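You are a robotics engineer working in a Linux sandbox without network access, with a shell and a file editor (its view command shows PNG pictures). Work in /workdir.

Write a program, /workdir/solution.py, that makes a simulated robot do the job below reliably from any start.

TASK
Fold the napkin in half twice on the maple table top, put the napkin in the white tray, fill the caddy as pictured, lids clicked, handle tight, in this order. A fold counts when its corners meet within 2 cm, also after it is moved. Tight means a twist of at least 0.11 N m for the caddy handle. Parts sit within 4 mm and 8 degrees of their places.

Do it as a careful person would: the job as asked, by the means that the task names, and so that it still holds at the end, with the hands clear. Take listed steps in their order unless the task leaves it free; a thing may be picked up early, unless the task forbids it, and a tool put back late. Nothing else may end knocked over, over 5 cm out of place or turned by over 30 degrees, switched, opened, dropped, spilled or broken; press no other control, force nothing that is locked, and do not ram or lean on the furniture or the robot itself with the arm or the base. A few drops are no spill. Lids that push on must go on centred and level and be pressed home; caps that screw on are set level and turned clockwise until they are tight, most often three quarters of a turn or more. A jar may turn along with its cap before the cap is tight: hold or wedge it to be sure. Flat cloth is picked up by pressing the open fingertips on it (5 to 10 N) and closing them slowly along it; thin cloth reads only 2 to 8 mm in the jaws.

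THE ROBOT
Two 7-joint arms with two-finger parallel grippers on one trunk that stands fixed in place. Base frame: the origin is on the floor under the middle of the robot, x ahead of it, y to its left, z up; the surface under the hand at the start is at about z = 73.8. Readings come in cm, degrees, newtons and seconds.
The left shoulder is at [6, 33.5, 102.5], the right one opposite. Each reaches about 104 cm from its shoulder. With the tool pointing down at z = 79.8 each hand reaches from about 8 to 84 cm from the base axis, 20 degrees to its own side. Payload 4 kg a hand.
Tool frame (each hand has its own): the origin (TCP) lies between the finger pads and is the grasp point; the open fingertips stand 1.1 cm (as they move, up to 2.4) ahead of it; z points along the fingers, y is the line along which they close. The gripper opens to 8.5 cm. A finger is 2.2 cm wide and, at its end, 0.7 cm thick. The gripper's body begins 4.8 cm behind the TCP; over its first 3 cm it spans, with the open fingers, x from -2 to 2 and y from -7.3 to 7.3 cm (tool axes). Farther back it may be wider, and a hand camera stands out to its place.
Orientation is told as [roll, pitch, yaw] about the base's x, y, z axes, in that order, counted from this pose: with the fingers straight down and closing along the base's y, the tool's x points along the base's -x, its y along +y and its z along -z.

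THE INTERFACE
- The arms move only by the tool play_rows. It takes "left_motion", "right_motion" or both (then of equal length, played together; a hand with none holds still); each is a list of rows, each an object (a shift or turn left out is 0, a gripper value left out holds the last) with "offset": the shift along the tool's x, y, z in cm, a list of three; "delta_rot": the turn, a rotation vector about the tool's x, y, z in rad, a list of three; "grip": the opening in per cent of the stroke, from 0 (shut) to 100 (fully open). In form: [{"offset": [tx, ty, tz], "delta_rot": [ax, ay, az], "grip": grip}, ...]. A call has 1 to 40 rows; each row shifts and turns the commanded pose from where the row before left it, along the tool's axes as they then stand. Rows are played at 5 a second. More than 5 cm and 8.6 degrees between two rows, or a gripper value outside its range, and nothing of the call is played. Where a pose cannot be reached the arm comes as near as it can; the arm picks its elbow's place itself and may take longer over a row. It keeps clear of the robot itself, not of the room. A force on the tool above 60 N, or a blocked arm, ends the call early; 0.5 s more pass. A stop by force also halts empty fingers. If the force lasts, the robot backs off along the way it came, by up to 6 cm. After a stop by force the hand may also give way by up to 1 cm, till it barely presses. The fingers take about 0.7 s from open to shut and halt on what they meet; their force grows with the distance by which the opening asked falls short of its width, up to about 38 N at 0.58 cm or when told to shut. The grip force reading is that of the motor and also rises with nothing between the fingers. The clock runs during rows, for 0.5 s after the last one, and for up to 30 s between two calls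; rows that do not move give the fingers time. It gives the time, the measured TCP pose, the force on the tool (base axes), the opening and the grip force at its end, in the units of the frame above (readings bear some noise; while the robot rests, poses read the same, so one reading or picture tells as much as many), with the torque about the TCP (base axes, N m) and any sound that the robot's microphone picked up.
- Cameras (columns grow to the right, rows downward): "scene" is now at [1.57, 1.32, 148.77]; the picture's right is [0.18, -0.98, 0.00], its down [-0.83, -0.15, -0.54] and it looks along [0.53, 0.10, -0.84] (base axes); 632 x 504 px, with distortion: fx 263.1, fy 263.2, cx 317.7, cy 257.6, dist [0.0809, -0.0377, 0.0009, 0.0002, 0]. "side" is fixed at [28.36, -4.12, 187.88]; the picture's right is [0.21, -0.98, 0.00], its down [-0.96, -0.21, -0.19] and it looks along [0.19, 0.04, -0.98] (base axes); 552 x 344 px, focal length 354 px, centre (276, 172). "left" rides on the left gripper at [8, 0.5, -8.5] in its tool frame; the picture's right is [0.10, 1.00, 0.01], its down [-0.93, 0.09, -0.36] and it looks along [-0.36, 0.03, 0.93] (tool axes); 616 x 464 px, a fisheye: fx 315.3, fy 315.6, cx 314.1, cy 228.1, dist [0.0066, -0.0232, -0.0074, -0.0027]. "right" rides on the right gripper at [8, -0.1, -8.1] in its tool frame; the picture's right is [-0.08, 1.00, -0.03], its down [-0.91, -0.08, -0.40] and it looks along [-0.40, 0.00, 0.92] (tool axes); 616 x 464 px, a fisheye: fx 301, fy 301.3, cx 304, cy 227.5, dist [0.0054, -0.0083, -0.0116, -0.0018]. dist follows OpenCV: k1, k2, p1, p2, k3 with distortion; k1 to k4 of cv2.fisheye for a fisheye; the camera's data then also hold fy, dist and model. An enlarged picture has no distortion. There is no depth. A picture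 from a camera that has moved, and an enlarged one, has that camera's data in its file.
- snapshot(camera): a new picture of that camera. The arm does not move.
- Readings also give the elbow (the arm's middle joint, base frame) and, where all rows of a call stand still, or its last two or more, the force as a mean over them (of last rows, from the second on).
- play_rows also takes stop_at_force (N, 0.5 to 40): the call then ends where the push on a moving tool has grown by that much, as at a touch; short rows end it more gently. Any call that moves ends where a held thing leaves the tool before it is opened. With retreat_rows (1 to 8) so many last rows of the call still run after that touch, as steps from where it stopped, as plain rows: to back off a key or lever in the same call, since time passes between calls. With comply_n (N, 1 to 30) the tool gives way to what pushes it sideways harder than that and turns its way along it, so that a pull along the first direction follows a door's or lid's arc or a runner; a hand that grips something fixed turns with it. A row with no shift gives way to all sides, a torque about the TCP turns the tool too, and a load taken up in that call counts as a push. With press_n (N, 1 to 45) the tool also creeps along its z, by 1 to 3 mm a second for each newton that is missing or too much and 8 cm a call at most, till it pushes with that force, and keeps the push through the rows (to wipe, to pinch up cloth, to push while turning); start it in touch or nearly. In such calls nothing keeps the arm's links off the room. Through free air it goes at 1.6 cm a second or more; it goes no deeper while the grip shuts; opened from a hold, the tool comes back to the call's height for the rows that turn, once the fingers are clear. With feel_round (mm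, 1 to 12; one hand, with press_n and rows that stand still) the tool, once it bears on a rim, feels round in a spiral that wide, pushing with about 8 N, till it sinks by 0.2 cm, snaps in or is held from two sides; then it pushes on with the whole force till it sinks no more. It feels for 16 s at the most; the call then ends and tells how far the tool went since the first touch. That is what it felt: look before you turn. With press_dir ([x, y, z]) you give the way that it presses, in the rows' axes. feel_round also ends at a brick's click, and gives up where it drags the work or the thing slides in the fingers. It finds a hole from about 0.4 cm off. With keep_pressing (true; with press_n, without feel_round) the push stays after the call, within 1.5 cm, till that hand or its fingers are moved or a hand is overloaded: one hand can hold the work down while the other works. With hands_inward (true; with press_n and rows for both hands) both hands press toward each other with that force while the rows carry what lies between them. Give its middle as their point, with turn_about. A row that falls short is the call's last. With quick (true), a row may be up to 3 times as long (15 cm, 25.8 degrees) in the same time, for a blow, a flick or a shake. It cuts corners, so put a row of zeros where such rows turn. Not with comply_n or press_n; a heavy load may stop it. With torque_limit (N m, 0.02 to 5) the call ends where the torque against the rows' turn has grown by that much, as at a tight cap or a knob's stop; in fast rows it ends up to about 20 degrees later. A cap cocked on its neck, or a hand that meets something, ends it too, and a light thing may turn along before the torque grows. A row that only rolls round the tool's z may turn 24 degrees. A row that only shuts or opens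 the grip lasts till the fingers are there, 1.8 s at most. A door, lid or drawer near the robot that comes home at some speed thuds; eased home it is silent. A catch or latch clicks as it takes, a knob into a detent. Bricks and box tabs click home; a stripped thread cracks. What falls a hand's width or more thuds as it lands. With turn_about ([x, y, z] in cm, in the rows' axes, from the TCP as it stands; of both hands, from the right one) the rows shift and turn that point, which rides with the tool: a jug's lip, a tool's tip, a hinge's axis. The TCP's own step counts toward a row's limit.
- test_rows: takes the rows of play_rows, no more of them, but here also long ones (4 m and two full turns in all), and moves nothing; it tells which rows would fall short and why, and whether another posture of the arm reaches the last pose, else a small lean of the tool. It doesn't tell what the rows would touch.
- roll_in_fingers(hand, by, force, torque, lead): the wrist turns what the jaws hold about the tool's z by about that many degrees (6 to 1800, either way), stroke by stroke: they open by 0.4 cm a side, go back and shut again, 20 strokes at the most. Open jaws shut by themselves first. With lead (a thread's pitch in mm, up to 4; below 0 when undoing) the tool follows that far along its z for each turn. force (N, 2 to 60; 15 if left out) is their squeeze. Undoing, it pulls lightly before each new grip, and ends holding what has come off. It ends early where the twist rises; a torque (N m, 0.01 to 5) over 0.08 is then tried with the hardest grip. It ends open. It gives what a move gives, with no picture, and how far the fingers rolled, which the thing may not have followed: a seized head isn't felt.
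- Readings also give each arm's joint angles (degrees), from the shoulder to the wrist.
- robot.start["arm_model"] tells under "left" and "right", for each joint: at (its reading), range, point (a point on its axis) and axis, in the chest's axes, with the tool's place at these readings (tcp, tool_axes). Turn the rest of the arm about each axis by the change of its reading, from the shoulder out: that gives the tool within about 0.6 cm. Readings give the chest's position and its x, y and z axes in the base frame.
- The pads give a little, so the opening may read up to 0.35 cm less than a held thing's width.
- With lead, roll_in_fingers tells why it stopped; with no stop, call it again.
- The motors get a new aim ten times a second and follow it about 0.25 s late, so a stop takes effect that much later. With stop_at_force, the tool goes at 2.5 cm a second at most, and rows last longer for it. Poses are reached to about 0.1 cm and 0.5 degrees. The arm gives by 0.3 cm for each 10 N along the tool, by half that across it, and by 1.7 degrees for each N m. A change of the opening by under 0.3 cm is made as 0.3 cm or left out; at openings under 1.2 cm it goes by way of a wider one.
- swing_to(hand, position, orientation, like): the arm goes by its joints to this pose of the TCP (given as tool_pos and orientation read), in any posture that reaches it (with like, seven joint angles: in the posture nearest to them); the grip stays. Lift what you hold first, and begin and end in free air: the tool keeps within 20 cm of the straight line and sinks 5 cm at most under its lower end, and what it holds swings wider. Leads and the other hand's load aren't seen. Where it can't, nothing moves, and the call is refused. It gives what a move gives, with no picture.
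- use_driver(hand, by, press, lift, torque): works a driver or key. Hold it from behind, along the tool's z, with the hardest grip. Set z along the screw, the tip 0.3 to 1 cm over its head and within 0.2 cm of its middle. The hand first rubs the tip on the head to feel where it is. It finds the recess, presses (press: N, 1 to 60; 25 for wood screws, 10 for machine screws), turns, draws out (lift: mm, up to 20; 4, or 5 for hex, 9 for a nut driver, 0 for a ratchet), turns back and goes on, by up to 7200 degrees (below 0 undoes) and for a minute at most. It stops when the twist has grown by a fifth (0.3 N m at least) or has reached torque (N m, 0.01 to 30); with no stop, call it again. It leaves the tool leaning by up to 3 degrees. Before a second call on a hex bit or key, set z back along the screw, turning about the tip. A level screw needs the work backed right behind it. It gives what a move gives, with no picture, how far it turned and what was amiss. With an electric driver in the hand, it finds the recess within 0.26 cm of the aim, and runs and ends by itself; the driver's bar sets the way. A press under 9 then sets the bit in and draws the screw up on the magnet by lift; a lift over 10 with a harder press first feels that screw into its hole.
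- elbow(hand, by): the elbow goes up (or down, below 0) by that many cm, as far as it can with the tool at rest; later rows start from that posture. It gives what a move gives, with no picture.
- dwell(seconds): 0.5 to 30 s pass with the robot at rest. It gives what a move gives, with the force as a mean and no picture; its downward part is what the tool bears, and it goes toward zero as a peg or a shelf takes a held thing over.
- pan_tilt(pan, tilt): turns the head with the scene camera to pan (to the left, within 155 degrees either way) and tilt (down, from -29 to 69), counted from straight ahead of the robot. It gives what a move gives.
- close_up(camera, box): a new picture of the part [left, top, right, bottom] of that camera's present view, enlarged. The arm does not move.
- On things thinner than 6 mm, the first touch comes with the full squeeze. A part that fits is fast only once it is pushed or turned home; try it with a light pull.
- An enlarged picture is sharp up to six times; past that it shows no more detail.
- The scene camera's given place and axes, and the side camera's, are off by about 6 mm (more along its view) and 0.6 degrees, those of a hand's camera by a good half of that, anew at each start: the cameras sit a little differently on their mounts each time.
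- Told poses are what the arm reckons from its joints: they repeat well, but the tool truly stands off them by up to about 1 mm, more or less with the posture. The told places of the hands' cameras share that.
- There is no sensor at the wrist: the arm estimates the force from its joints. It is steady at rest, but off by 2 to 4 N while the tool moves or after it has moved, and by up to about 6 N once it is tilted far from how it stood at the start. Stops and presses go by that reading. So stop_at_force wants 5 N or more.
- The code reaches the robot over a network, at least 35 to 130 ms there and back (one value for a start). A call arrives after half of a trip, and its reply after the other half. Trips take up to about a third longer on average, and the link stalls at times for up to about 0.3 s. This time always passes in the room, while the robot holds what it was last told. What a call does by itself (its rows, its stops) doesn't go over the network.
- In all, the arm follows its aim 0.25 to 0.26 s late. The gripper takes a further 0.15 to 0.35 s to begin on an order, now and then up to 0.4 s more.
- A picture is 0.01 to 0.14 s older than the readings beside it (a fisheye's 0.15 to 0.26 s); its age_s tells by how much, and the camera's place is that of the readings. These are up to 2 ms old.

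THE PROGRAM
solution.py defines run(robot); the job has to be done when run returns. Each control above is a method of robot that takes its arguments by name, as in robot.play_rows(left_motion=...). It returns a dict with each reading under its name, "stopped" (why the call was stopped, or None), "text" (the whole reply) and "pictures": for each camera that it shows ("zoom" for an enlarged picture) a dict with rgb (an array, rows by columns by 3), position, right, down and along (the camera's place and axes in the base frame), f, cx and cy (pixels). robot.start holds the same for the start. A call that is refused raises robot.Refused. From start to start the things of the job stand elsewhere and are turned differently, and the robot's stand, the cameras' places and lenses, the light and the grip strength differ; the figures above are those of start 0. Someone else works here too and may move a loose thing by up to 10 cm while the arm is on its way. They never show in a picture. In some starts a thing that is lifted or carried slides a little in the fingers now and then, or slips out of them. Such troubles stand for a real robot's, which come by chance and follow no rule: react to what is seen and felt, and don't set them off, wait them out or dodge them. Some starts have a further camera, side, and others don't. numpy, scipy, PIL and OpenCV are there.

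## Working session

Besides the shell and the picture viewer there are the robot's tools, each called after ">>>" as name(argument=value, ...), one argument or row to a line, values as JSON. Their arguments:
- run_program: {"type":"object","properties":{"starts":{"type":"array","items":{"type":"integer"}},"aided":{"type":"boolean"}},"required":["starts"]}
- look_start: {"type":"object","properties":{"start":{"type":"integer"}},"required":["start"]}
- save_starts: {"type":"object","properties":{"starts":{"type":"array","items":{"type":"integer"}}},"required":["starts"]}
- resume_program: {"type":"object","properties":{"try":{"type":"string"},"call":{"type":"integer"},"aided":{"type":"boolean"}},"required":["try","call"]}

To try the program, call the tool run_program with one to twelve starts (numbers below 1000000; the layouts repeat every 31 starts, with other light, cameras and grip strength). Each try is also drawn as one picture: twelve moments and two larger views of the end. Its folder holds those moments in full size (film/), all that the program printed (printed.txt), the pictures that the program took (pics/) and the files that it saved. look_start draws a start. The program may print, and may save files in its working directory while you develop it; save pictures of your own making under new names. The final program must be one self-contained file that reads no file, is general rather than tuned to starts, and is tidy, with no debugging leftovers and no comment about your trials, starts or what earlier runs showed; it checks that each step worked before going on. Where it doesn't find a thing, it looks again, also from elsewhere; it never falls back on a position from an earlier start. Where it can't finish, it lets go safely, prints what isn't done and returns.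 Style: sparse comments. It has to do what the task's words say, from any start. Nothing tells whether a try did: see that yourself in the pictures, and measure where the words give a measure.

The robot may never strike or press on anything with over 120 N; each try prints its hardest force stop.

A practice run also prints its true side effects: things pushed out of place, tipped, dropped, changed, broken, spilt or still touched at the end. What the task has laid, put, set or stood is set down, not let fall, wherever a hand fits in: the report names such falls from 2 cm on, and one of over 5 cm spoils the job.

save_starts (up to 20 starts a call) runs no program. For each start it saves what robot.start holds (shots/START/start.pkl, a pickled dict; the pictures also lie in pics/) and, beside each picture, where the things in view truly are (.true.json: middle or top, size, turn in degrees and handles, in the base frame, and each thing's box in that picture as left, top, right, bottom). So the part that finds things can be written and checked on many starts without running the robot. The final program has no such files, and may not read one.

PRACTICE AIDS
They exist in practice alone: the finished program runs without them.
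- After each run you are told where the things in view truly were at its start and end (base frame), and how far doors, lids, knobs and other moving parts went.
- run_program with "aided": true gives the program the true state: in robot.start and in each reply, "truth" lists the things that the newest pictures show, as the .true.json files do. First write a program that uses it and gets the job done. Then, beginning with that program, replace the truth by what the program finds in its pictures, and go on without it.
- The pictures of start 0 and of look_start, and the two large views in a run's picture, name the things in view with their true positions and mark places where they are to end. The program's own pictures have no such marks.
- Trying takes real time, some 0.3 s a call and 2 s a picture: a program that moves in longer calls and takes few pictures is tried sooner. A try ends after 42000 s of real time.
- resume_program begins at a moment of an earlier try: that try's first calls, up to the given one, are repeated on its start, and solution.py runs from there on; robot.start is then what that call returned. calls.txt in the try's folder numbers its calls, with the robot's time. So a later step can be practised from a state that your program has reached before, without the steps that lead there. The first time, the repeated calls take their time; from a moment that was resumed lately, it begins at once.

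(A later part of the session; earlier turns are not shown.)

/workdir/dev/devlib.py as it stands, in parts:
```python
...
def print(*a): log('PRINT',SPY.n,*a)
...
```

>>> run_program(
  starts=[260,261,262,263,264,265,266,267,268,269,270,271],
)

```text
start 260: the program ran to its end; ended at 2488 s after 1153 calls; force stops 0; side effects: none; picture: runs/161_start260/film.png
truly, at the start (base frame, cm): napkin middle [60.8, 19.6, 75.8], its own corners [[55.5, 32.3, 76.0], [55.8, 21.4, 73.7], [70.3, 8.2, 75.7], [55.5, 24.1, 76.1]], 23% lying open; maple table top top [63.3, 58.2, 73.6], turned -84.0 degrees; tray top [52.5, 42.8, 74.0], turned -91.0 degrees; sprinkle caddy middle [64.3, -6.5, 75.4], turned -101.0 degrees; pink sprinkle shaker middle [48.3, -6.1, 76.6], turned -70.0 degrees; blue sprinkle shaker middle [42.8, -18.5, 76.6], turned -139.0 degrees; yellow sprinkle shaker middle [50.1, 3.6, 76.6], turned 167.0 degrees; purple sprinkle shaker middle [53.1, -11.7, 76.6], turned -133.0 degrees; pink shaker lid middle [46.1, 9.1, 74.3], turned -165.0 degrees; blue shaker lid middle [42.8, -1.0, 74.3], turned -75.0 degrees; yellow shaker lid middle [42.0, -9.2, 74.3], turned -93.0 degrees; purple shaker lid middle [65.4, -19.2, 74.3], turned -77.0 degrees; caddy handle middle [52.0, -23.2, 75.0], turned -102.0 degrees; white tray middle [52.5, 42.8, 74.6], turned -91.0 degrees; caddy leaflet middle [86.6, 12.1, 86.9], turned -71.0 degrees
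truly, at the end (base frame, cm): napkin middle [53.2, 42.7, 74.4], its own corners [[60.8, 49.9, 74.1], [61.2, 50.5, 75.7], [61.1, 50.4, 74.1], [60.7, 49.4, 74.3]], 26% lying open; maple table top top [63.3, 58.2, 73.6], turned -84.0 degrees; tray top [52.8, 42.9, 74.0], turned -90.0 degrees; sprinkle caddy middle [64.0, -5.4, 75.4], turned -111.0 degrees; pink sprinkle shaker middle [62.2, -1.0, 77.4], turned 26.0 degrees; blue sprinkle shaker middle [59.7, -7.3, 77.4], turned -133.0 degrees; yellow sprinkle shaker middle [68.5, -3.4, 77.4], turned 158.0 degrees; purple sprinkle shaker middle [66.0, -9.8, 77.4], turned 139.0 degrees; pink shaker lid middle [62.2, -1.0, 80.4], turned -119.0 degrees; blue shaker lid middle [59.7, -7.3, 80.4], turned 132.0 degrees; yellow shaker lid middle [68.5, -3.4, 80.4], turned -127.0 degrees; purple shaker lid middle [66.0, -9.8, 80.4], turned 73.0 degrees; caddy handle middle [64.0, -5.4, 80.6], turned 58.0 degrees; white pack middle [37.4, 67.8, 74.7], turned -101.0 degrees; pink pack middle [39.4, 76.6, 74.7], turned -82.0 degrees; blue pack middle [57.0, 66.0, 74.7], turned -100.0 degrees
the yellow shaker slid in the fingers; trying again
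the blue shaker did not go into its well; trying again
The napkin lies folded in the tray and the caddy is filled.

start 261: the program ran to its end; ended at 943 s after 491 calls; force stops 0; side effects: none; picture: runs/161_start261/film.png
truly, at the start (base frame, cm): napkin middle [63.8, -14.0, 77.3], its own corners [[58.7, -1.3, 76.8], [57.7, -9.7, 74.9], [72.3, -22.2, 74.9], [61.8, -13.2, 82.0]], 20% lying open; maple table top top [74.1, 27.7, 74.8], turned -96.0 degrees; tray top [62.7, 20.3, 75.2], turned -118.0 degrees; sprinkle caddy middle [60.3, -31.7, 76.6], turned -85.0 degrees; pink sprinkle shaker middle [41.5, -27.6, 77.8], turned -138.0 degrees; blue sprinkle shaker middle [62.2, -46.5, 77.8], turned 162.0 degrees; yellow sprinkle shaker middle [43.6, -46.0, 77.8], turned 92.0 degrees; purple sprinkle shaker middle [45.1, -32.2, 77.8], turned -55.0 degrees; pink shaker lid middle [34.1, -49.8, 75.5], turned 121.0 degrees; blue shaker lid middle [38.1, -37.0, 75.5], turned -93.0 degrees; yellow shaker lid middle [54.1, -50.8, 75.5], turned -32.0 degrees; purple shaker lid middle [56.9, -43.7, 75.5], turned -7.0 degrees; caddy handle middle [69.2, -40.5, 76.2], turned 52.0 degrees; white tray middle [62.7, 20.3, 75.8], turned -118.0 degrees
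truly, at the end (base frame, cm): napkin middle [63.5, 20.5, 75.6], its own corners [[73.6, 22.7, 75.6], [73.8, 23.0, 75.3], [74.0, 23.0, 75.4], [74.0, 22.9, 75.5]], 26% lying open; maple table top top [74.1, 27.7, 74.8], turned -96.0 degrees; tray top [63.6, 20.1, 75.2], turned -116.0 degrees; sprinkle caddy middle [60.3, -31.5, 76.6], turned -85.0 degrees; pink sprinkle shaker middle [56.7, -28.4, 78.6], turned -178.0 degrees; blue sprinkle shaker middle [57.3, -35.2, 78.6], turned -148.0 degrees; yellow sprinkle shaker middle [63.5, -27.9, 78.6], turned 142.0 degrees; purple sprinkle shaker middle [64.1, -34.6, 78.6], turned -55.0 degrees; pink shaker lid middle [56.7, -28.4, 81.7], turned 101.0 degrees; blue shaker lid middle [57.3, -35.2, 81.7], turned -42.0 degrees; yellow shaker lid middle [63.5, -27.9, 81.7], turned 28.0 degrees; purple shaker lid middle [64.1, -34.6, 81.7], turned 3.0 degrees; caddy handle middle [60.3, -31.5, 81.9], turned 51.0 degrees; pink pack middle [54.7, 50.9, 75.9], turned -94.0 degrees; white pack middle [53.8, 42.2, 75.9], turned -99.0 degrees; pink pretzel box left front ear middle [53.7, 65.1, 74.9], turned to -0.0 degrees (shut 90.0, open 0.0)
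truly, parts that move: pink pretzel box left front ear turns from 90 (shut) to 0 (open) degrees: -0 at the start, -0 to -0 on the way, -0 at the end
The napkin lies folded in the tray and the caddy is filled.

start 262: the program ran to its end; ended at 2490 s after 1175 calls; force stops 0; side effects: none; picture: runs/161_start262/film.png
truly, at the start (base frame, cm): napkin middle [66.9, -11.5, 76.7], its own corners [[63.3, 0.6, 75.3], [60.5, -7.8, 75.0], [77.6, -22.3, 74.5], [62.7, -8.1, 77.3]], 23% lying open; maple table top top [85.1, 27.9, 74.4], turned -97.0 degrees; tray top [80.6, 12.8, 74.8], turned -103.0 degrees; sprinkle caddy middle [72.2, -33.7, 76.2], turned -34.0 degrees; pink sprinkle shaker middle [71.6, -48.4, 77.4], turned 104.0 degrees; blue sprinkle shaker middle [57.8, -39.7, 77.4], turned 136.0 degrees; yellow sprinkle shaker middle [60.1, -14.9, 77.4], turned -113.0 degrees; purple sprinkle shaker middle [77.6, -47.3, 77.4], turned -99.0 degrees; pink shaker lid middle [49.5, -18.4, 75.1], turned -92.0 degrees; blue shaker lid middle [46.3, -45.8, 75.1], turned -87.0 degrees; yellow shaker lid middle [53.9, -48.9, 75.1], turned -75.0 degrees; purple shaker lid middle [45.6, -33.1, 75.1], turned -54.0 degrees; caddy handle middle [62.3, -47.5, 75.8], turned -121.0 degrees
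truly, at the end (base frame, cm): napkin middle [82.1, 12.6, 75.1], its own corners [[92.0, 17.2, 74.9], [92.1, 17.0, 75.0], [91.9, 17.6, 75.5], [90.8, 17.8, 75.4]], 26% lying open; maple table top top [85.1, 27.9, 74.4], turned -97.0 degrees; tray top [80.6, 12.8, 74.8], turned -103.0 degrees; sprinkle caddy middle [72.4, -33.6, 76.2], turned -34.0 degrees; pink sprinkle shaker middle [67.8, -34.5, 78.2], turned 124.0 degrees; blue sprinkle shaker middle [73.5, -38.3, 78.2], turned 66.0 degrees; yellow sprinkle shaker middle [71.6, -28.9, 78.2], turned -41.0 degrees; purple sprinkle shaker middle [77.3, -32.7, 78.2], turned -70.0 degrees; pink shaker lid middle [67.8, -34.5, 81.3], turned -33.0 degrees; blue shaker lid middle [73.5, -38.3, 81.3], turned -158.0 degrees; yellow shaker lid middle [71.6, -28.9, 81.3], turned -145.0 degrees; purple shaker lid middle [77.3, -32.7, 81.3], turned -53.0 degrees; caddy handle middle [72.4, -33.6, 81.5], turned 54.0 degrees; pink pack middle [66.0, 51.3, 75.5], turned -95.0 degrees; white pack middle [64.9, 42.5, 75.5], turned -100.0 degrees
stopped in row 4 (right hand): the held thing left the tool; the commanded pose is now the measured one; trying again
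the pink lid slid in the fingers; trying again
The napkin lies folded in the tray and the caddy is filled.

start 263: the program ran to its end; ended at 5846 s after 2547 calls; force stops 0; side effects: none; picture: runs/161_start263/film.png
truly, at the start (base frame, cm): napkin middle [43.6, 5.6, 76.4], its own corners [[36.5, 16.9, 75.6], [39.3, 8.4, 74.5], [47.6, 2.2, 76.6], [38.9, 10.6, 75.3]], 22% lying open; maple table top top [54.2, 45.2, 74.4], turned -87.0 degrees; tray top [49.3, 37.5, 74.8], turned -102.0 degrees; sprinkle caddy middle [49.6, -14.9, 76.2], turned -90.0 degrees; pink sprinkle shaker middle [55.4, -28.7, 77.4], turned -101.0 degrees; blue sprinkle shaker middle [33.3, -35.3, 77.4], turned -103.0 degrees; yellow sprinkle shaker middle [37.4, -19.1, 77.4], turned 73.0 degrees; purple sprinkle shaker middle [32.0, -28.1, 77.4], turned 86.0 degrees; pink shaker lid middle [27.6, -25.1, 75.1], turned -87.0 degrees; blue shaker lid middle [26.3, -3.1, 75.1], turned 156.0 degrees; yellow shaker lid middle [36.6, -12.3, 75.1], turned -13.0 degrees; purple shaker lid middle [50.9, -32.6, 75.1], turned 28.0 degrees; caddy handle middle [44.4, -31.2, 75.8], turned 85.0 degrees; caddy leaflet middle [75.0, -14.3, 87.7], turned -86.0 degrees; white tray middle [49.3, 37.5, 75.4], turned -102.0 degrees
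truly, at the end (base frame, cm): napkin middle [32.3, 3.9, 75.1], its own corners [[26.3, 12.1, 75.0], [26.4, 11.5, 76.2], [26.0, 12.2, 76.4], [24.1, 10.7, 74.6]], 26% lying open; maple table top top [54.2, 45.2, 74.4], turned -87.0 degrees; tray top [49.6, 38.1, 74.8], turned -101.0 degrees; sprinkle caddy middle [49.6, -14.9, 76.2], turned -90.0 degrees; pink sprinkle shaker middle [55.4, -28.7, 77.4], turned -101.0 degrees; blue sprinkle shaker middle [33.3, -35.3, 77.4], turned -103.0 degrees; yellow sprinkle shaker middle [60.2, -24.3, 77.4], turned 66.0 degrees; purple sprinkle shaker middle [60.8, -18.3, 77.4], turned 99.0 degrees; pink shaker lid middle [60.4, -32.2, 75.1], turned -154.0 degrees; blue shaker lid middle [50.1, -25.8, 75.1], turned 109.0 degrees; yellow shaker lid middle [38.4, -31.5, 75.1], turned -39.0 degrees; purple shaker lid middle [50.9, -32.6, 75.1], turned 28.0 degrees; caddy handle middle [44.4, -31.2, 75.8], turned 85.0 degrees; white pack middle [33.9, 51.3, 75.5], turned -138.0 degrees; pink pack middle [31.4, 65.0, 75.5], turned -85.0 degrees; brown pack middle [43.9, 65.6, 75.5], turned -89.0 degrees
the hands hold the napkin too close together; looking again
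the napkin slipped out of the fingers; looking again
the hands hold the napkin too close together; looking again
the hands hold the napkin too close together; looking again
the hands hold the napkin too close together; looking again
the napkin slipped out of the fingers; looking again
the napkin slipped out of the fingers; looking again
the hands hold the napkin too close together; looking again
Stopped: the napkin does not lie folded in the tray. Not done: fold the napkin twice and put it in the tray; fill the caddy.

start 264: the program ran to its end; ended at 925 s after 506 calls; force stops 0; side effects: none; picture: runs/161_start264/film.png
truly, at the start (base frame, cm): napkin middle [55.7, -2.0, 76.6], its own corners [[46.0, 6.4, 75.4], [49.7, -2.0, 74.4], [69.5, -4.3, 74.4], [52.5, -1.9, 75.8]], 23% lying open; maple table top top [69.9, 35.9, 74.3], turned -91.0 degrees; tray top [61.4, 28.6, 74.7], turned -77.0 degrees; sprinkle caddy middle [60.8, -32.4, 76.1], turned -86.0 degrees; pink sprinkle shaker middle [39.3, -43.0, 77.3], turned 11.0 degrees; blue sprinkle shaker middle [42.6, -30.2, 77.3], turned 117.0 degrees; yellow sprinkle shaker middle [75.8, -36.0, 77.3], turned -171.0 degrees; purple sprinkle shaker middle [49.5, -34.0, 77.3], turned 55.0 degrees; pink shaker lid middle [38.9, -22.0, 75.0], turned -95.0 degrees; blue shaker lid middle [71.2, -43.2, 75.0], turned -63.0 degrees; yellow shaker lid middle [36.7, -33.9, 75.0], turned 94.0 degrees; purple shaker lid middle [65.1, -43.4, 75.0], turned -153.0 degrees; caddy handle middle [45.4, -40.8, 75.7], turned -132.0 degrees; white tray middle [61.4, 28.6, 75.3], turned -77.0 degrees
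truly, at the end (base frame, cm): napkin middle [62.7, 28.8, 75.1], its own corners [[67.9, 38.1, 74.8], [68.1, 38.0, 76.1], [67.7, 38.5, 75.1], [68.0, 37.8, 74.9]], 26% lying open; maple table top top [69.9, 35.9, 74.3], turned -91.0 degrees; tray top [61.4, 28.6, 74.7], turned -77.0 degrees; sprinkle caddy middle [61.0, -32.4, 76.1], turned -86.0 degrees; pink sprinkle shaker middle [57.4, -29.3, 78.1], turned -11.0 degrees; blue sprinkle shaker middle [57.9, -36.0, 78.1], turned 146.0 degrees; yellow sprinkle shaker middle [64.2, -28.8, 78.1], turned -171.0 degrees; purple sprinkle shaker middle [64.7, -35.7, 78.1], turned 35.0 degrees; pink shaker lid middle [57.4, -29.3, 81.1], turned 165.0 degrees; blue shaker lid middle [57.9, -36.0, 81.1], turned -23.0 degrees; yellow shaker lid middle [64.2, -28.8, 81.1], turned 154.0 degrees; purple shaker lid middle [64.7, -35.7, 81.1], turned 121.0 degrees; caddy handle middle [61.0, -32.4, 81.3], turned 79.0 degrees; white pack middle [48.4, 48.4, 75.4], turned -94.0 degrees; pink pack middle [48.5, 57.2, 75.4], turned -89.0 degrees; pink pretzel box left front ear middle [46.2, 71.2, 74.4], turned to -0.0 degrees (shut 90.0, open 0.0)
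truly, parts that move: pink pretzel box left front ear turns from 90 (shut) to 0 (open) degrees: -0 at the start, -0 to -0 on the way, -0 at the end
stopped in row 18 (right hand): the held thing left the tool; the commanded pose is now the measured one; trying again
the pink shaker slid in the fingers; trying again
The napkin lies folded in the tray and the caddy is filled.

start 265: the program ran to its end; ended at 964 s after 521 calls; force stops 0; side effects: none; picture: runs/161_start265/film.png
truly, at the start (base frame, cm): napkin middle [57.1, 2.0, 76.0], its own corners [[47.2, 8.8, 75.4], [51.8, 3.3, 74.4], [69.9, -3.5, 75.0], [53.5, 3.7, 75.7]], 24% lying open; maple table top top [67.6, 37.4, 74.3], turned -90.0 degrees; tray top [53.9, 24.6, 74.7], turned -81.0 degrees; sprinkle caddy middle [62.5, -21.9, 76.1], turned 179.0 degrees; pink sprinkle shaker middle [43.7, -6.3, 77.3], turned -77.0 degrees; blue sprinkle shaker middle [50.3, -26.5, 77.3], turned -151.0 degrees; yellow sprinkle shaker middle [36.4, -38.7, 77.3], turned -73.0 degrees; purple sprinkle shaker middle [47.3, -12.1, 77.3], turned -29.0 degrees; pink shaker lid middle [44.8, -36.2, 75.0], turned -97.0 degrees; blue shaker lid middle [55.1, -37.4, 75.0], turned -106.0 degrees; yellow shaker lid middle [61.0, -34.9, 75.0], turned -29.0 degrees; purple shaker lid middle [43.2, -25.1, 75.0], turned -111.0 degrees; caddy handle middle [70.9, -40.4, 75.7], turned 50.0 degrees; white tray middle [53.9, 24.6, 75.3], turned -81.0 degrees
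truly, at the end (base frame, cm): napkin middle [55.1, 25.0, 75.1], its own corners [[61.2, 33.7, 74.8], [61.5, 34.1, 74.8], [61.0, 33.9, 75.0], [61.0, 33.8, 74.8]], 26% lying open; maple table top top [67.6, 37.4, 74.3], turned -90.0 degrees; tray top [53.9, 24.6, 74.7], turned -81.0 degrees; sprinkle caddy middle [63.6, -22.0, 76.1], turned 178.0 degrees; pink sprinkle shaker middle [67.2, -18.6, 78.1], turned -118.0 degrees; blue sprinkle shaker middle [60.4, -18.5, 78.1], turned 119.0 degrees; yellow sprinkle shaker middle [66.9, -25.6, 78.1], turned -143.0 degrees; purple sprinkle shaker middle [60.1, -25.2, 78.1], turned 22.0 degrees; pink shaker lid middle [67.2, -18.6, 81.1], turned -46.0 degrees; blue shaker lid middle [60.4, -18.5, 81.1], turned -146.0 degrees; yellow shaker lid middle [66.9, -25.6, 81.1], turned -69.0 degrees; purple shaker lid middle [60.1, -25.2, 81.1], turned -102.0 degrees; caddy handle middle [63.6, -22.0, 81.3], turned 52.0 degrees; white pack middle [43.9, 49.2, 75.3], turned -53.0 degrees; pink pack middle [46.0, 58.4, 75.3], turned -88.0 degrees; pink pretzel box left front ear middle [43.5, 72.4, 74.4], turned to -0.0 degrees (shut 90.0, open 0.0)
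truly, parts that move: pink pretzel box left front ear turns from 90 (shut) to 0 (open) degrees: -0 at the start, -0 to -0 on the way, -0 at the end
the fingers missed the purple lid; trying again
The napkin lies folded in the tray and the caddy is filled.

start 266: the program ran to its end; ended at 1202 s after 670 calls; force stops 0; side effects: none; picture: runs/161_start266/film.png
truly, at the start (base frame, cm): napkin middle [59.1, 14.7, 75.7], its own corners [[48.1, 20.5, 73.5], [53.9, 16.4, 73.5], [72.1, 13.3, 73.5], [55.3, 16.3, 80.2]], 20% lying open; maple table top top [66.1, 51.5, 73.5], turned -86.0 degrees; tray top [62.4, 40.8, 73.9], turned -75.0 degrees; sprinkle caddy middle [62.3, -9.1, 75.3], turned -173.0 degrees; pink sprinkle shaker middle [67.0, -28.9, 76.5], turned 46.0 degrees; blue sprinkle shaker middle [44.8, -23.2, 76.5], turned 86.0 degrees; yellow sprinkle shaker middle [73.6, -25.5, 76.5], turned 81.0 degrees; purple sprinkle shaker middle [59.1, -25.5, 76.5], turned 177.0 degrees; pink shaker lid middle [48.8, -0.7, 74.2], turned 171.0 degrees; blue shaker lid middle [41.1, -7.1, 74.2], turned 78.0 degrees; yellow shaker lid middle [51.2, -14.2, 74.2], turned 65.0 degrees; purple shaker lid middle [39.5, -16.3, 74.2], turned 20.0 degrees; caddy handle middle [46.5, -11.5, 74.9], turned -149.0 degrees; white tray middle [62.4, 40.8, 74.5], turned -75.0 degrees
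truly, at the end (base frame, cm): napkin middle [63.9, 41.5, 74.2], its own corners [[67.9, 51.1, 74.3], [68.3, 51.1, 73.9], [68.0, 51.3, 74.6], [68.2, 51.8, 74.5]], 26% lying open; maple table top top [66.1, 51.5, 73.5], turned -86.0 degrees; tray top [63.1, 40.8, 73.9], turned -73.0 degrees; sprinkle caddy middle [59.0, -8.3, 75.3], turned 179.0 degrees; pink sprinkle shaker middle [62.5, -4.9, 77.3], turned 154.0 degrees; blue sprinkle shaker middle [55.7, -4.8, 77.3], turned 26.0 degrees; yellow sprinkle shaker middle [62.4, -11.7, 77.3], turned 39.0 degrees; purple sprinkle shaker middle [55.6, -11.6, 77.3], turned -157.0 degrees; pink shaker lid middle [62.5, -4.9, 80.3], turned -148.0 degrees; blue shaker lid middle [55.7, -4.8, 80.3], turned -38.0 degrees; yellow shaker lid middle [62.4, -11.7, 80.3], turned -3.0 degrees; purple shaker lid middle [55.6, -11.6, 80.3], turned 32.0 degrees; caddy handle middle [59.0, -8.3, 80.5], turned 104.0 degrees; white pack middle [38.1, 59.5, 74.5], turned -99.0 degrees; pink pack middle [43.0, 71.0, 74.5], turned -84.0 degrees; blue pack middle [51.9, 59.1, 74.5], turned -48.0 degrees
stopped in row 7 (right hand): the held thing left the tool; the commanded pose is now the measured one; trying again
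the fingers missed the pink shaker; trying again
the fingers missed the pink shaker; trying again
the fingers met something on their way to the pink shaker; trying again
the yellow lid slid in the fingers; trying again
the purple lid does not sit on its shaker; trying again
The napkin lies folded in the tray and the caddy is filled.

start 267: the program ran to its end; ended at 3185 s after 1473 calls; force stops 0; side effects: none; picture: runs/161_start267/film.png
truly, at the start (base frame, cm): napkin middle [70.9, 3.8, 75.9], its own corners [[67.7, 14.3, 74.0], [67.5, 6.3, 74.0], [66.0, -1.9, 77.0], [66.6, 7.0, 74.0]], 22% lying open; maple table top top [84.7, 39.8, 74.0], turned -94.0 degrees; tray top [69.4, 33.7, 74.4], turned -78.0 degrees; sprinkle caddy middle [75.4, -19.9, 75.8], turned -97.0 degrees; pink sprinkle shaker middle [70.1, -40.0, 77.0], turned 92.0 degrees; blue sprinkle shaker middle [60.2, -25.9, 77.0], turned -126.0 degrees; yellow sprinkle shaker middle [82.4, -38.8, 77.0], turned -117.0 degrees; purple sprinkle shaker middle [66.1, -35.7, 77.0], turned -124.0 degrees; pink shaker lid middle [50.4, -16.9, 74.7], turned 169.0 degrees; blue shaker lid middle [56.4, -34.6, 74.7], turned 111.0 degrees; yellow shaker lid middle [75.4, -30.2, 74.7], turned 133.0 degrees; purple shaker lid middle [63.3, -0.3, 74.7], turned 169.0 degrees; caddy handle middle [62.9, -14.0, 75.4], turned -71.0 degrees; white tray middle [69.4, 33.7, 75.0], turned -78.0 degrees; white pack middle [60.0, 51.9, 75.0], turned -96.0 degrees
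truly, at the end (base frame, cm): napkin middle [70.4, 34.1, 74.7], its own corners [[76.6, 43.1, 74.6], [76.8, 42.3, 75.4], [76.3, 43.2, 74.4], [76.4, 43.0, 74.5]], 26% lying open; maple table top top [84.7, 39.8, 74.0], turned -94.0 degrees; tray top [70.2, 34.0, 74.4], turned -76.0 degrees; sprinkle caddy middle [75.6, -19.8, 75.8], turned -97.0 degrees; pink sprinkle shaker middle [72.7, -16.1, 77.8], turned 49.0 degrees; blue sprinkle shaker middle [71.9, -22.7, 77.8], turned -107.0 degrees; yellow sprinkle shaker middle [79.4, -16.8, 77.8], turned -77.0 degrees; purple sprinkle shaker middle [78.6, -23.7, 77.8], turned -125.0 degrees; pink shaker lid middle [72.7, -16.1, 80.8], turned 95.0 degrees; blue shaker lid middle [71.9, -22.7, 80.8], turned 150.0 degrees; yellow shaker lid middle [79.4, -16.8, 80.8], turned 113.0 degrees; purple shaker lid middle [78.6, -23.7, 80.8], turned 30.0 degrees; caddy handle middle [75.6, -19.8, 81.0], turned 124.0 degrees; white pack middle [60.0, 51.9, 75.0], turned -96.0 degrees; pink pack middle [64.4, 62.1, 75.0], turned -92.0 degrees
The napkin lies folded in the tray and the caddy is filled.

start 268: the program ran to its end; ended at 1729 s after 798 calls; force stops 0; side effects: none; picture: runs/161_start268/film.png
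truly, at the start (base frame, cm): napkin middle [69.8, 2.5, 77.3], its own corners [[66.6, 15.5, 76.3], [66.4, 4.3, 74.9], [80.7, -4.5, 74.9], [66.6, 4.8, 79.0]], 22% lying open; maple table top top [79.5, 38.0, 74.8], turned -92.0 degrees; tray top [61.0, 30.9, 75.2], turned -68.0 degrees; sprinkle caddy middle [70.2, -24.5, 76.6], turned -90.0 degrees; pink sprinkle shaker middle [59.3, -19.5, 77.8], turned 57.0 degrees; blue sprinkle shaker middle [53.7, -3.4, 77.8], turned 108.0 degrees; yellow sprinkle shaker middle [54.2, -24.1, 77.8], turned 171.0 degrees; purple sprinkle shaker middle [65.0, -41.9, 77.8], turned 168.0 degrees; pink shaker lid middle [46.1, -19.5, 75.5], turned 77.0 degrees; blue shaker lid middle [58.1, -31.1, 75.5], turned -139.0 degrees; yellow shaker lid middle [60.4, -13.1, 75.5], turned 178.0 degrees; purple shaker lid middle [49.8, -33.3, 75.5], turned 31.0 degrees; caddy handle middle [82.6, -43.1, 76.2], turned 33.0 degrees; white tray middle [61.0, 30.9, 75.8], turned -68.0 degrees
truly, at the end (base frame, cm): napkin middle [64.3, 31.6, 75.5], its own corners [[68.5, 40.8, 76.0], [68.5, 41.7, 75.8], [68.1, 41.7, 75.7], [68.4, 41.6, 75.7]], 27% lying open; maple table top top [79.5, 38.0, 74.8], turned -92.0 degrees; tray top [62.1, 32.1, 75.2], turned -67.0 degrees; sprinkle caddy middle [70.3, -24.4, 76.6], turned -90.0 degrees; pink sprinkle shaker middle [67.0, -21.0, 78.6], turned -1.0 degrees; blue sprinkle shaker middle [67.0, -27.9, 78.6], turned 116.0 degrees; yellow sprinkle shaker middle [73.8, -21.0, 78.6], turned -172.0 degrees; purple sprinkle shaker middle [73.8, -27.7, 78.6], turned 127.0 degrees; pink shaker lid middle [67.0, -21.0, 81.7], turned 104.0 degrees; blue shaker lid middle [67.0, -27.9, 81.7], turned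 -109.0 degrees; yellow shaker lid middle [73.8, -21.0, 81.7], turned -174.0 degrees; purple shaker lid middle [73.8, -27.7, 81.7], turned -29.0 degrees; caddy handle middle [70.3, -24.4, 81.9], turned 56.0 degrees; white pack middle [56.0, 53.5, 75.9], turned -79.0 degrees; pink pack middle [58.4, 59.6, 75.9], turned -90.0 degrees; pink pretzel box left front ear middle [56.4, 73.7, 74.9], turned to -0.0 degrees (shut 90.0, open 0.0)
truly, parts that move: pink pretzel box left front ear turns from 90 (shut) to 0 (open) degrees: -0 at the start, -0 to -0 on the way, -0 at the end
The napkin lies folded in the tray and the caddy is filled.

start 269: the program ran to its end; ended at 1488 s after 797 calls; force stops 0; side effects: none; picture: runs/161_start269/film.png
truly, at the start (base frame, cm): napkin middle [65.8, 20.0, 76.8], its own corners [[54.9, 27.4, 75.0], [57.9, 22.5, 74.7], [80.4, 12.6, 74.7], [61.3, 19.9, 78.4]], 25% lying open; maple table top top [70.8, 57.7, 74.6], turned -84.0 degrees; tray top [66.6, 47.7, 75.0], turned -88.0 degrees; sprinkle caddy middle [71.0, -4.9, 76.4], turned -87.0 degrees; pink sprinkle shaker middle [49.6, -10.2, 77.6], turned -1.0 degrees; blue sprinkle shaker middle [47.1, -3.5, 77.6], turned -179.0 degrees; yellow sprinkle shaker middle [59.4, -22.8, 77.6], turned -119.0 degrees; purple sprinkle shaker middle [89.7, -14.0, 77.6], turned -166.0 degrees; pink shaker lid middle [49.4, -17.9, 75.3], turned 113.0 degrees; blue shaker lid middle [55.1, 11.9, 75.3], turned -96.0 degrees; yellow shaker lid middle [59.3, -7.8, 75.3], turned 154.0 degrees; purple shaker lid middle [54.0, 2.8, 75.3], turned -51.0 degrees; caddy handle middle [76.0, -19.3, 76.0], turned -148.0 degrees; white tray middle [66.6, 47.7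, 75.6], turned -88.0 degrees
truly, at the end (base frame, cm): napkin middle [68.2, 48.1, 75.3], its own corners [[75.6, 55.8, 75.5], [75.9, 55.8, 75.4], [76.1, 55.9, 75.1], [74.3, 56.7, 75.5]], 26% lying open; maple table top top [70.8, 57.7, 74.6], turned -84.0 degrees; tray top [67.9, 47.8, 75.0], turned -86.0 degrees; sprinkle caddy middle [71.3, -4.8, 76.4], turned -95.0 degrees; pink sprinkle shaker middle [68.2, -1.0, 78.4], turned -73.0 degrees; blue sprinkle shaker middle [67.7, -7.8, 78.4], turned -172.0 degrees; yellow sprinkle shaker middle [75.0, -1.7, 78.4], turned -61.0 degrees; purple sprinkle shaker middle [74.4, -8.4, 78.4], turned -96.0 degrees; pink shaker lid middle [68.2, -1.0, 81.5], turned -148.0 degrees; blue shaker lid middle [67.7, -7.8, 81.5], turned 69.0 degrees; yellow shaker lid middle [75.0, -1.7, 81.5], turned 154.0 degrees; purple shaker lid middle [74.4, -8.4, 81.5], turned -117.0 degrees; caddy handle middle [71.3, -4.8, 81.7], turned -119.0 degrees; white pack middle [48.6, 70.6, 75.7], turned -73.0 degrees; pink pack middle [47.0, 76.3, 75.7], turned -82.0 degrees
the blue lid slipped out of the fingers; trying again
the fingers missed the blue lid; trying again
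the blue lid does not lie as it seemed to; trying again
The napkin lies folded in the tray and the caddy is filled.

start 270: the program ran to its end; ended at 2667 s after 1244 calls; force stops 0; side effects: none; picture: runs/161_start270/film.png
truly, at the start (base frame, cm): napkin middle [53.5, 55.5, 76.3], its own corners [[40.2, 59.1, 75.6], [48.0, 52.6, 74.1], [63.6, 58.4, 74.1], [53.5, 52.3, 79.6]], 19% lying open; maple table top top [30.8, 85.3, 74.1], turned -43.0 degrees; tray top [33.9, 77.5, 74.5], turned -31.0 degrees; sprinkle caddy middle [75.0, 35.0, 75.9], turned 18.0 degrees; pink sprinkle shaker middle [61.9, 29.0, 77.1], turned 169.0 degrees; blue sprinkle shaker middle [63.4, 13.0, 77.1], turned 124.0 degrees; yellow sprinkle shaker middle [66.4, 19.2, 77.1], turned -73.0 degrees; purple sprinkle shaker middle [79.8, 21.7, 77.1], turned 9.0 degrees; pink shaker lid middle [58.0, 21.4, 74.8], turned -133.0 degrees; blue shaker lid middle [89.2, 31.9, 74.8], turned 30.0 degrees; yellow shaker lid middle [53.6, 40.4, 74.8], turned 14.0 degrees; purple shaker lid middle [44.7, 37.8, 74.8], turned -176.0 degrees; caddy handle middle [74.0, 13.7, 75.5], turned -34.0 degrees; white tray middle [33.9, 77.5, 75.1], turned -31.0 degrees; caddy leaflet middle [80.7, 64.5, 87.3], turned -50.0 degrees
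truly, at the end (base frame, cm): napkin middle [35.2, 78.8, 74.9], its own corners [[31.1, 88.9, 75.4], [30.9, 88.7, 74.6], [31.2, 88.9, 74.5], [30.6, 88.4, 76.0]], 26% lying open; maple table top top [30.8, 85.3, 74.1], turned -43.0 degrees; tray top [34.0, 77.6, 74.5], turned -30.0 degrees; sprinkle caddy middle [75.3, 35.2, 75.9], turned 18.0 degrees; pink sprinkle shaker middle [73.2, 30.8, 77.9], turned -114.0 degrees; blue sprinkle shaker middle [79.6, 33.0, 77.9], turned 95.0 degrees; yellow sprinkle shaker middle [71.1, 37.3, 77.9], turned -74.0 degrees; purple sprinkle shaker middle [77.6, 39.4, 77.9], turned -51.0 degrees; pink shaker lid middle [73.2, 30.8, 80.9], turned -56.0 degrees; blue shaker lid middle [79.6, 33.0, 80.9], turned 1.0 degrees; yellow shaker lid middle [71.1, 37.3, 80.9], turned 30.0 degrees; purple shaker lid middle [77.6, 39.4, 80.9], turned -139.0 degrees; caddy handle middle [75.3, 35.2, 81.1], turned -62.0 degrees; white pack middle [2.9, 75.9, 75.1], turned -94.0 degrees; pink pack middle [0.6, 83.8, 75.1], turned -41.0 degrees; pink pretzel box left front ear middle [-11.3, 91.6, 74.2], turned to -0.0 degrees (shut 90.0, open 0.0)
truly, parts that move: pink pretzel box left front ear turns from 90 (shut) to 0 (open) degrees: -0 at the start, -0 to -0 on the way, -0 at the end
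the fingers did not catch all of the overhanging corners; looking again
the fingers did not catch all of the overhanging corners; looking again
the fingers did not catch all of the overhanging corners; looking again
the right hand does not reach its place; looking again
The napkin lies folded in the tray and the caddy is filled.

start 271: the program ran to its end; ended at 2328 s after 1266 calls; force stops 0; side effects: none; picture: runs/161_start271/film.png
truly, at the start (base frame, cm): napkin middle [56.7, 2.9, 76.4], its own corners [[54.9, 15.6, 75.0], [53.2, 5.1, 74.0], [66.0, -6.9, 74.0], [53.2, 3.9, 76.1]], 22% lying open; maple table top top [67.0, 36.6, 74.0], turned -92.0 degrees; tray top [61.8, 26.3, 74.3], turned -103.0 degrees; sprinkle caddy middle [58.8, -25.3, 75.7], turned -103.0 degrees; pink sprinkle shaker middle [61.5, -41.8, 76.9], turned -30.0 degrees; blue sprinkle shaker middle [38.9, -20.6, 76.9], turned 78.0 degrees; yellow sprinkle shaker middle [37.9, -26.4, 76.9], turned -29.0 degrees; purple sprinkle shaker middle [33.8, -17.6, 76.9], turned 56.0 degrees; pink shaker lid middle [54.4, -45.0, 74.7], turned 77.0 degrees; blue shaker lid middle [42.6, -39.9, 74.7], turned -112.0 degrees; yellow shaker lid middle [44.2, -23.5, 74.7], turned -30.0 degrees; purple shaker lid middle [49.1, -4.8, 74.7], turned 75.0 degrees; caddy handle middle [51.6, -34.1, 75.3], turned 124.0 degrees; caddy leaflet middle [78.3, -17.5, 87.2], turned -94.0 degrees; white tray middle [61.8, 26.3, 74.9], turned -103.0 degrees
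truly, at the end (base frame, cm): napkin middle [62.8, 26.3, 74.8], its own corners [[71.5, 32.1, 75.3], [71.2, 32.0, 74.4], [71.2, 31.7, 74.5], [72.0, 32.6, 74.5]], 26% lying open; maple table top top [67.0, 36.6, 74.0], turned -92.0 degrees; tray top [62.5, 26.3, 74.3], turned -102.0 degrees; sprinkle caddy middle [58.8, -25.3, 75.7], turned -103.0 degrees; pink sprinkle shaker middle [56.4, -21.2, 77.7], turned -79.0 degrees; blue sprinkle shaker middle [54.9, -27.8, 77.7], turned 79.0 degrees; yellow sprinkle shaker middle [63.0, -22.6, 77.7], turned -60.0 degrees; purple sprinkle shaker middle [61.5, -29.4, 77.7], turned 34.0 degrees; pink shaker lid middle [56.4, -21.2, 80.8], turned 37.0 degrees; blue shaker lid middle [54.9, -27.8, 80.8], turned -81.0 degrees; yellow shaker lid middle [63.0, -22.6, 80.8], turned -19.0 degrees; purple shaker lid middle [61.5, -29.4, 80.8], turned 32.0 degrees; caddy handle middle [58.8, -25.3, 81.0], turned 40.0 degrees; white pack middle [44.5, 46.0, 75.0], turned -70.0 degrees; pink pack middle [46.0, 58.3, 75.0], turned -90.0 degrees; pink pretzel box left front ear middle [44.0, 72.4, 74.0], turned to -0.0 degrees (shut 90.0, open 0.0)
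truly, parts that move: pink pretzel box left front ear turns from 90 (shut) to 0 (open) degrees: -0 at the start, -0 to -0 on the way, -0 at the end
the purple lid is not where it was seen; trying again
the yellow lid slid in the fingers; trying again
The napkin lies folded in the tray and the caddy is filled.
```

```bash
cd /workdir && python3 - <<'E'
import numpy as np
from scipy.spatial.distance import pdist
C={260:[[60.8,49.9,74.1],[61.2,50.5,75.7],[61.1,50.4,74.1],[60.7,49.4,74.3]],
261:[[73.6,22.7,75.6],[73.8,23.0,75.3],[74.0,23.0,75.4],[74.0,22.9,75.5]],
262:[[92.0,17.2,74.9],[92.1,17.0,75.0],[91.9,17.6,75.5],[90.8,17.8,75.4]],
263:[[26.3,12.1,75.0],[26.4,11.5,76.2],[26.0,12.2,76.4],[24.1,10.7,74.6]],
264:[[67.9,38.1,74.8],[68.1,38.0,76.1],[67.7,38.5,75.1],[68.0,37.8,74.9]],
265:[[61.2,33.7,74.8],[61.5,34.1,74.8],[61.0,33.9,75.0],[61.0,33.8,74.8]],
266:[[67.9,51.1,74.3],[68.3,51.1,73.9],[68.0,51.3,74.6],[68.2,51.8,74.5]],
267:[[76.6,43.1,74.6],[76.8,42.3,75.4],[76.3,43.2,74.4],[76.4,43.0,74.5]],
268:[[68.5,40.8,76.0],[68.5,41.7,75.8],[68.1,41.7,75.7],[68.4,41.6,75.7]],
269:[[75.6,55.8,75.5],[75.9,55.8,75.4],[76.1,55.9,75.1],[74.3,56.7,75.5]],
270:[[31.1,88.9,75.4],[30.9,88.7,74.6],[31.2,88.9,74.5],[30.6,88.4,76.0]],
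271:[[71.5,32.1,75.3],[71.2,32.0,74.4],[71.2,31.7,74.5],[72.0,32.6,74.5]]}
for k,v in C.items(): print(k, pdist(v).round(2), pdist(v).max().round(2))
E
for s in $(seq 260 271); do echo $s $(stat -c %y runs/161_start$s/film.png | cut -c12-19) $(ls runs/161_start$s/pics | wc -l); done; ls runs/161_start263; cat dev/sheet2.py
```

```text
260 [1.75 0.58 0.55 1.61 1.85 1.1 ] 1.85
261 [0.47 0.54 0.46 0.22 0.3  0.14] 0.54
262 [0.24 0.73 1.43 0.81 1.58 1.12] 1.58
263 [1.35 1.44 2.64 0.83 2.91 3.02] 3.02
264 [1.32 0.54 0.33 1.19 1.22 0.79] 1.32
265 [0.5  0.35 0.22 0.57 0.58 0.22] 0.58
266 [0.57 0.37 0.79 0.79 0.93 0.55] 0.93
267 [1.15 0.37 0.24 1.44 1.21 0.24] 1.44
268 [0.92 1.03 0.86 0.41 0.17 0.32] 1.03
269 [0.32 0.65 1.58 0.37 1.84 2.01] 2.01
270 [0.85 0.91 0.93 0.37 1.46 1.69] 1.69
271 [0.95 0.94 1.07 0.32 1.   1.2 ] 1.2
260 00:00:00 552
261 00:00:00 222
262 00:00:00 530
263 00:00:00 1214
264 00:00:00 254
265 00:00:00 242
266 00:00:00 410
267 00:00:00 670
268 00:00:00 324
269 00:00:00 478
270 00:00:00 656
271 00:00:00 860
calls.txt
film
film.png
pics
printed.txt
solution.py
import sys,cv2,numpy as np,glob
def sheet(files,out,w=400,cols=4):
    ims=[]
    for f in files:
        im=cv2.imread(f); im=cv2.resize(im,(w,int(w*0.76)),interpolation=cv2.INTER_AREA); cv2.putText(im,f.split('/')[-1][:-4],(4,16),0,0.55,(0,0,255),2); ims.append(im)
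    while len(ims)%cols: ims.append(ims[0]*0)
    cv2.imwrite(out,np.vstack([np.hstack(ims[i:i+cols]) for i in range(0,len(ims),cols)]))
def pics(run):
    fs=sorted(glob.glob(f'/workdir/runs/{run}/pics/*.png'),key=lambda f:int(f.split('/')[-1].split('_')[0]))
    pc=[c for c in (l.split() for l in open(f'/workdir/runs/{run}/calls.txt')) if c[3] in('snapshot','close_up')]
    return [(int(c[0]),float(c[1]),f) for c,f in zip(pc,fs[len(fs)-len(pc):])]
```

View /workdir/runs/161_start263/film.png

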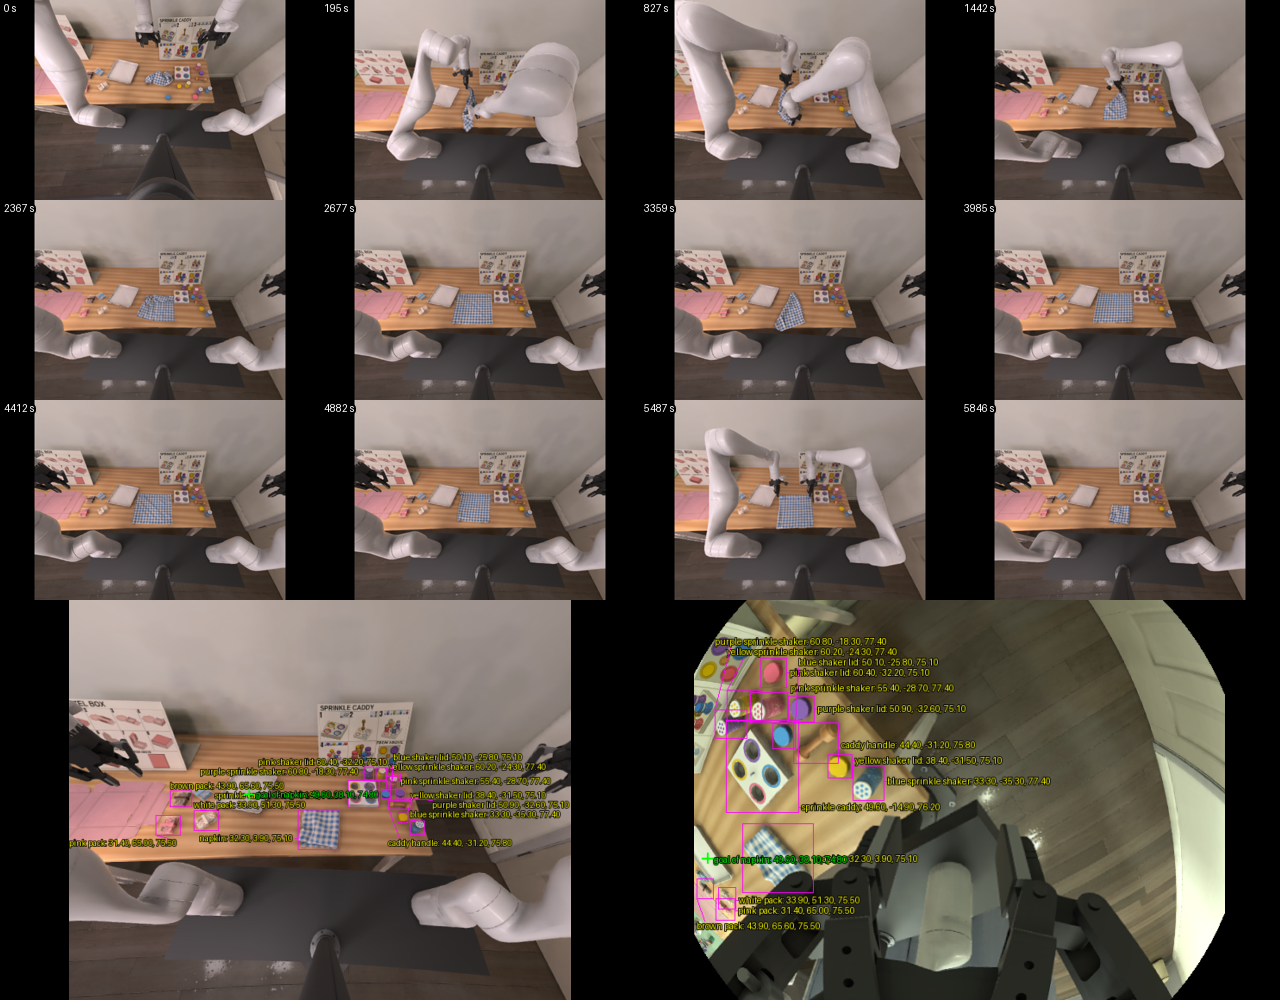

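>>> save_starts(
  starts=[0],
)

```text
shots/0: start.pkl, pics/000_scene.true.json, pics/000_right.true.json, pics/000_left.true.json, pics/000_side.true.json
```

```bash
cd /workdir && cmp solution.py runs/161_start271/solution.py && echo "same as last run" && python3 -m py_compile solution.py && grep -cE "DEV|truth|open\(|pickle" solution.py
```

```text
same as last run
0
```

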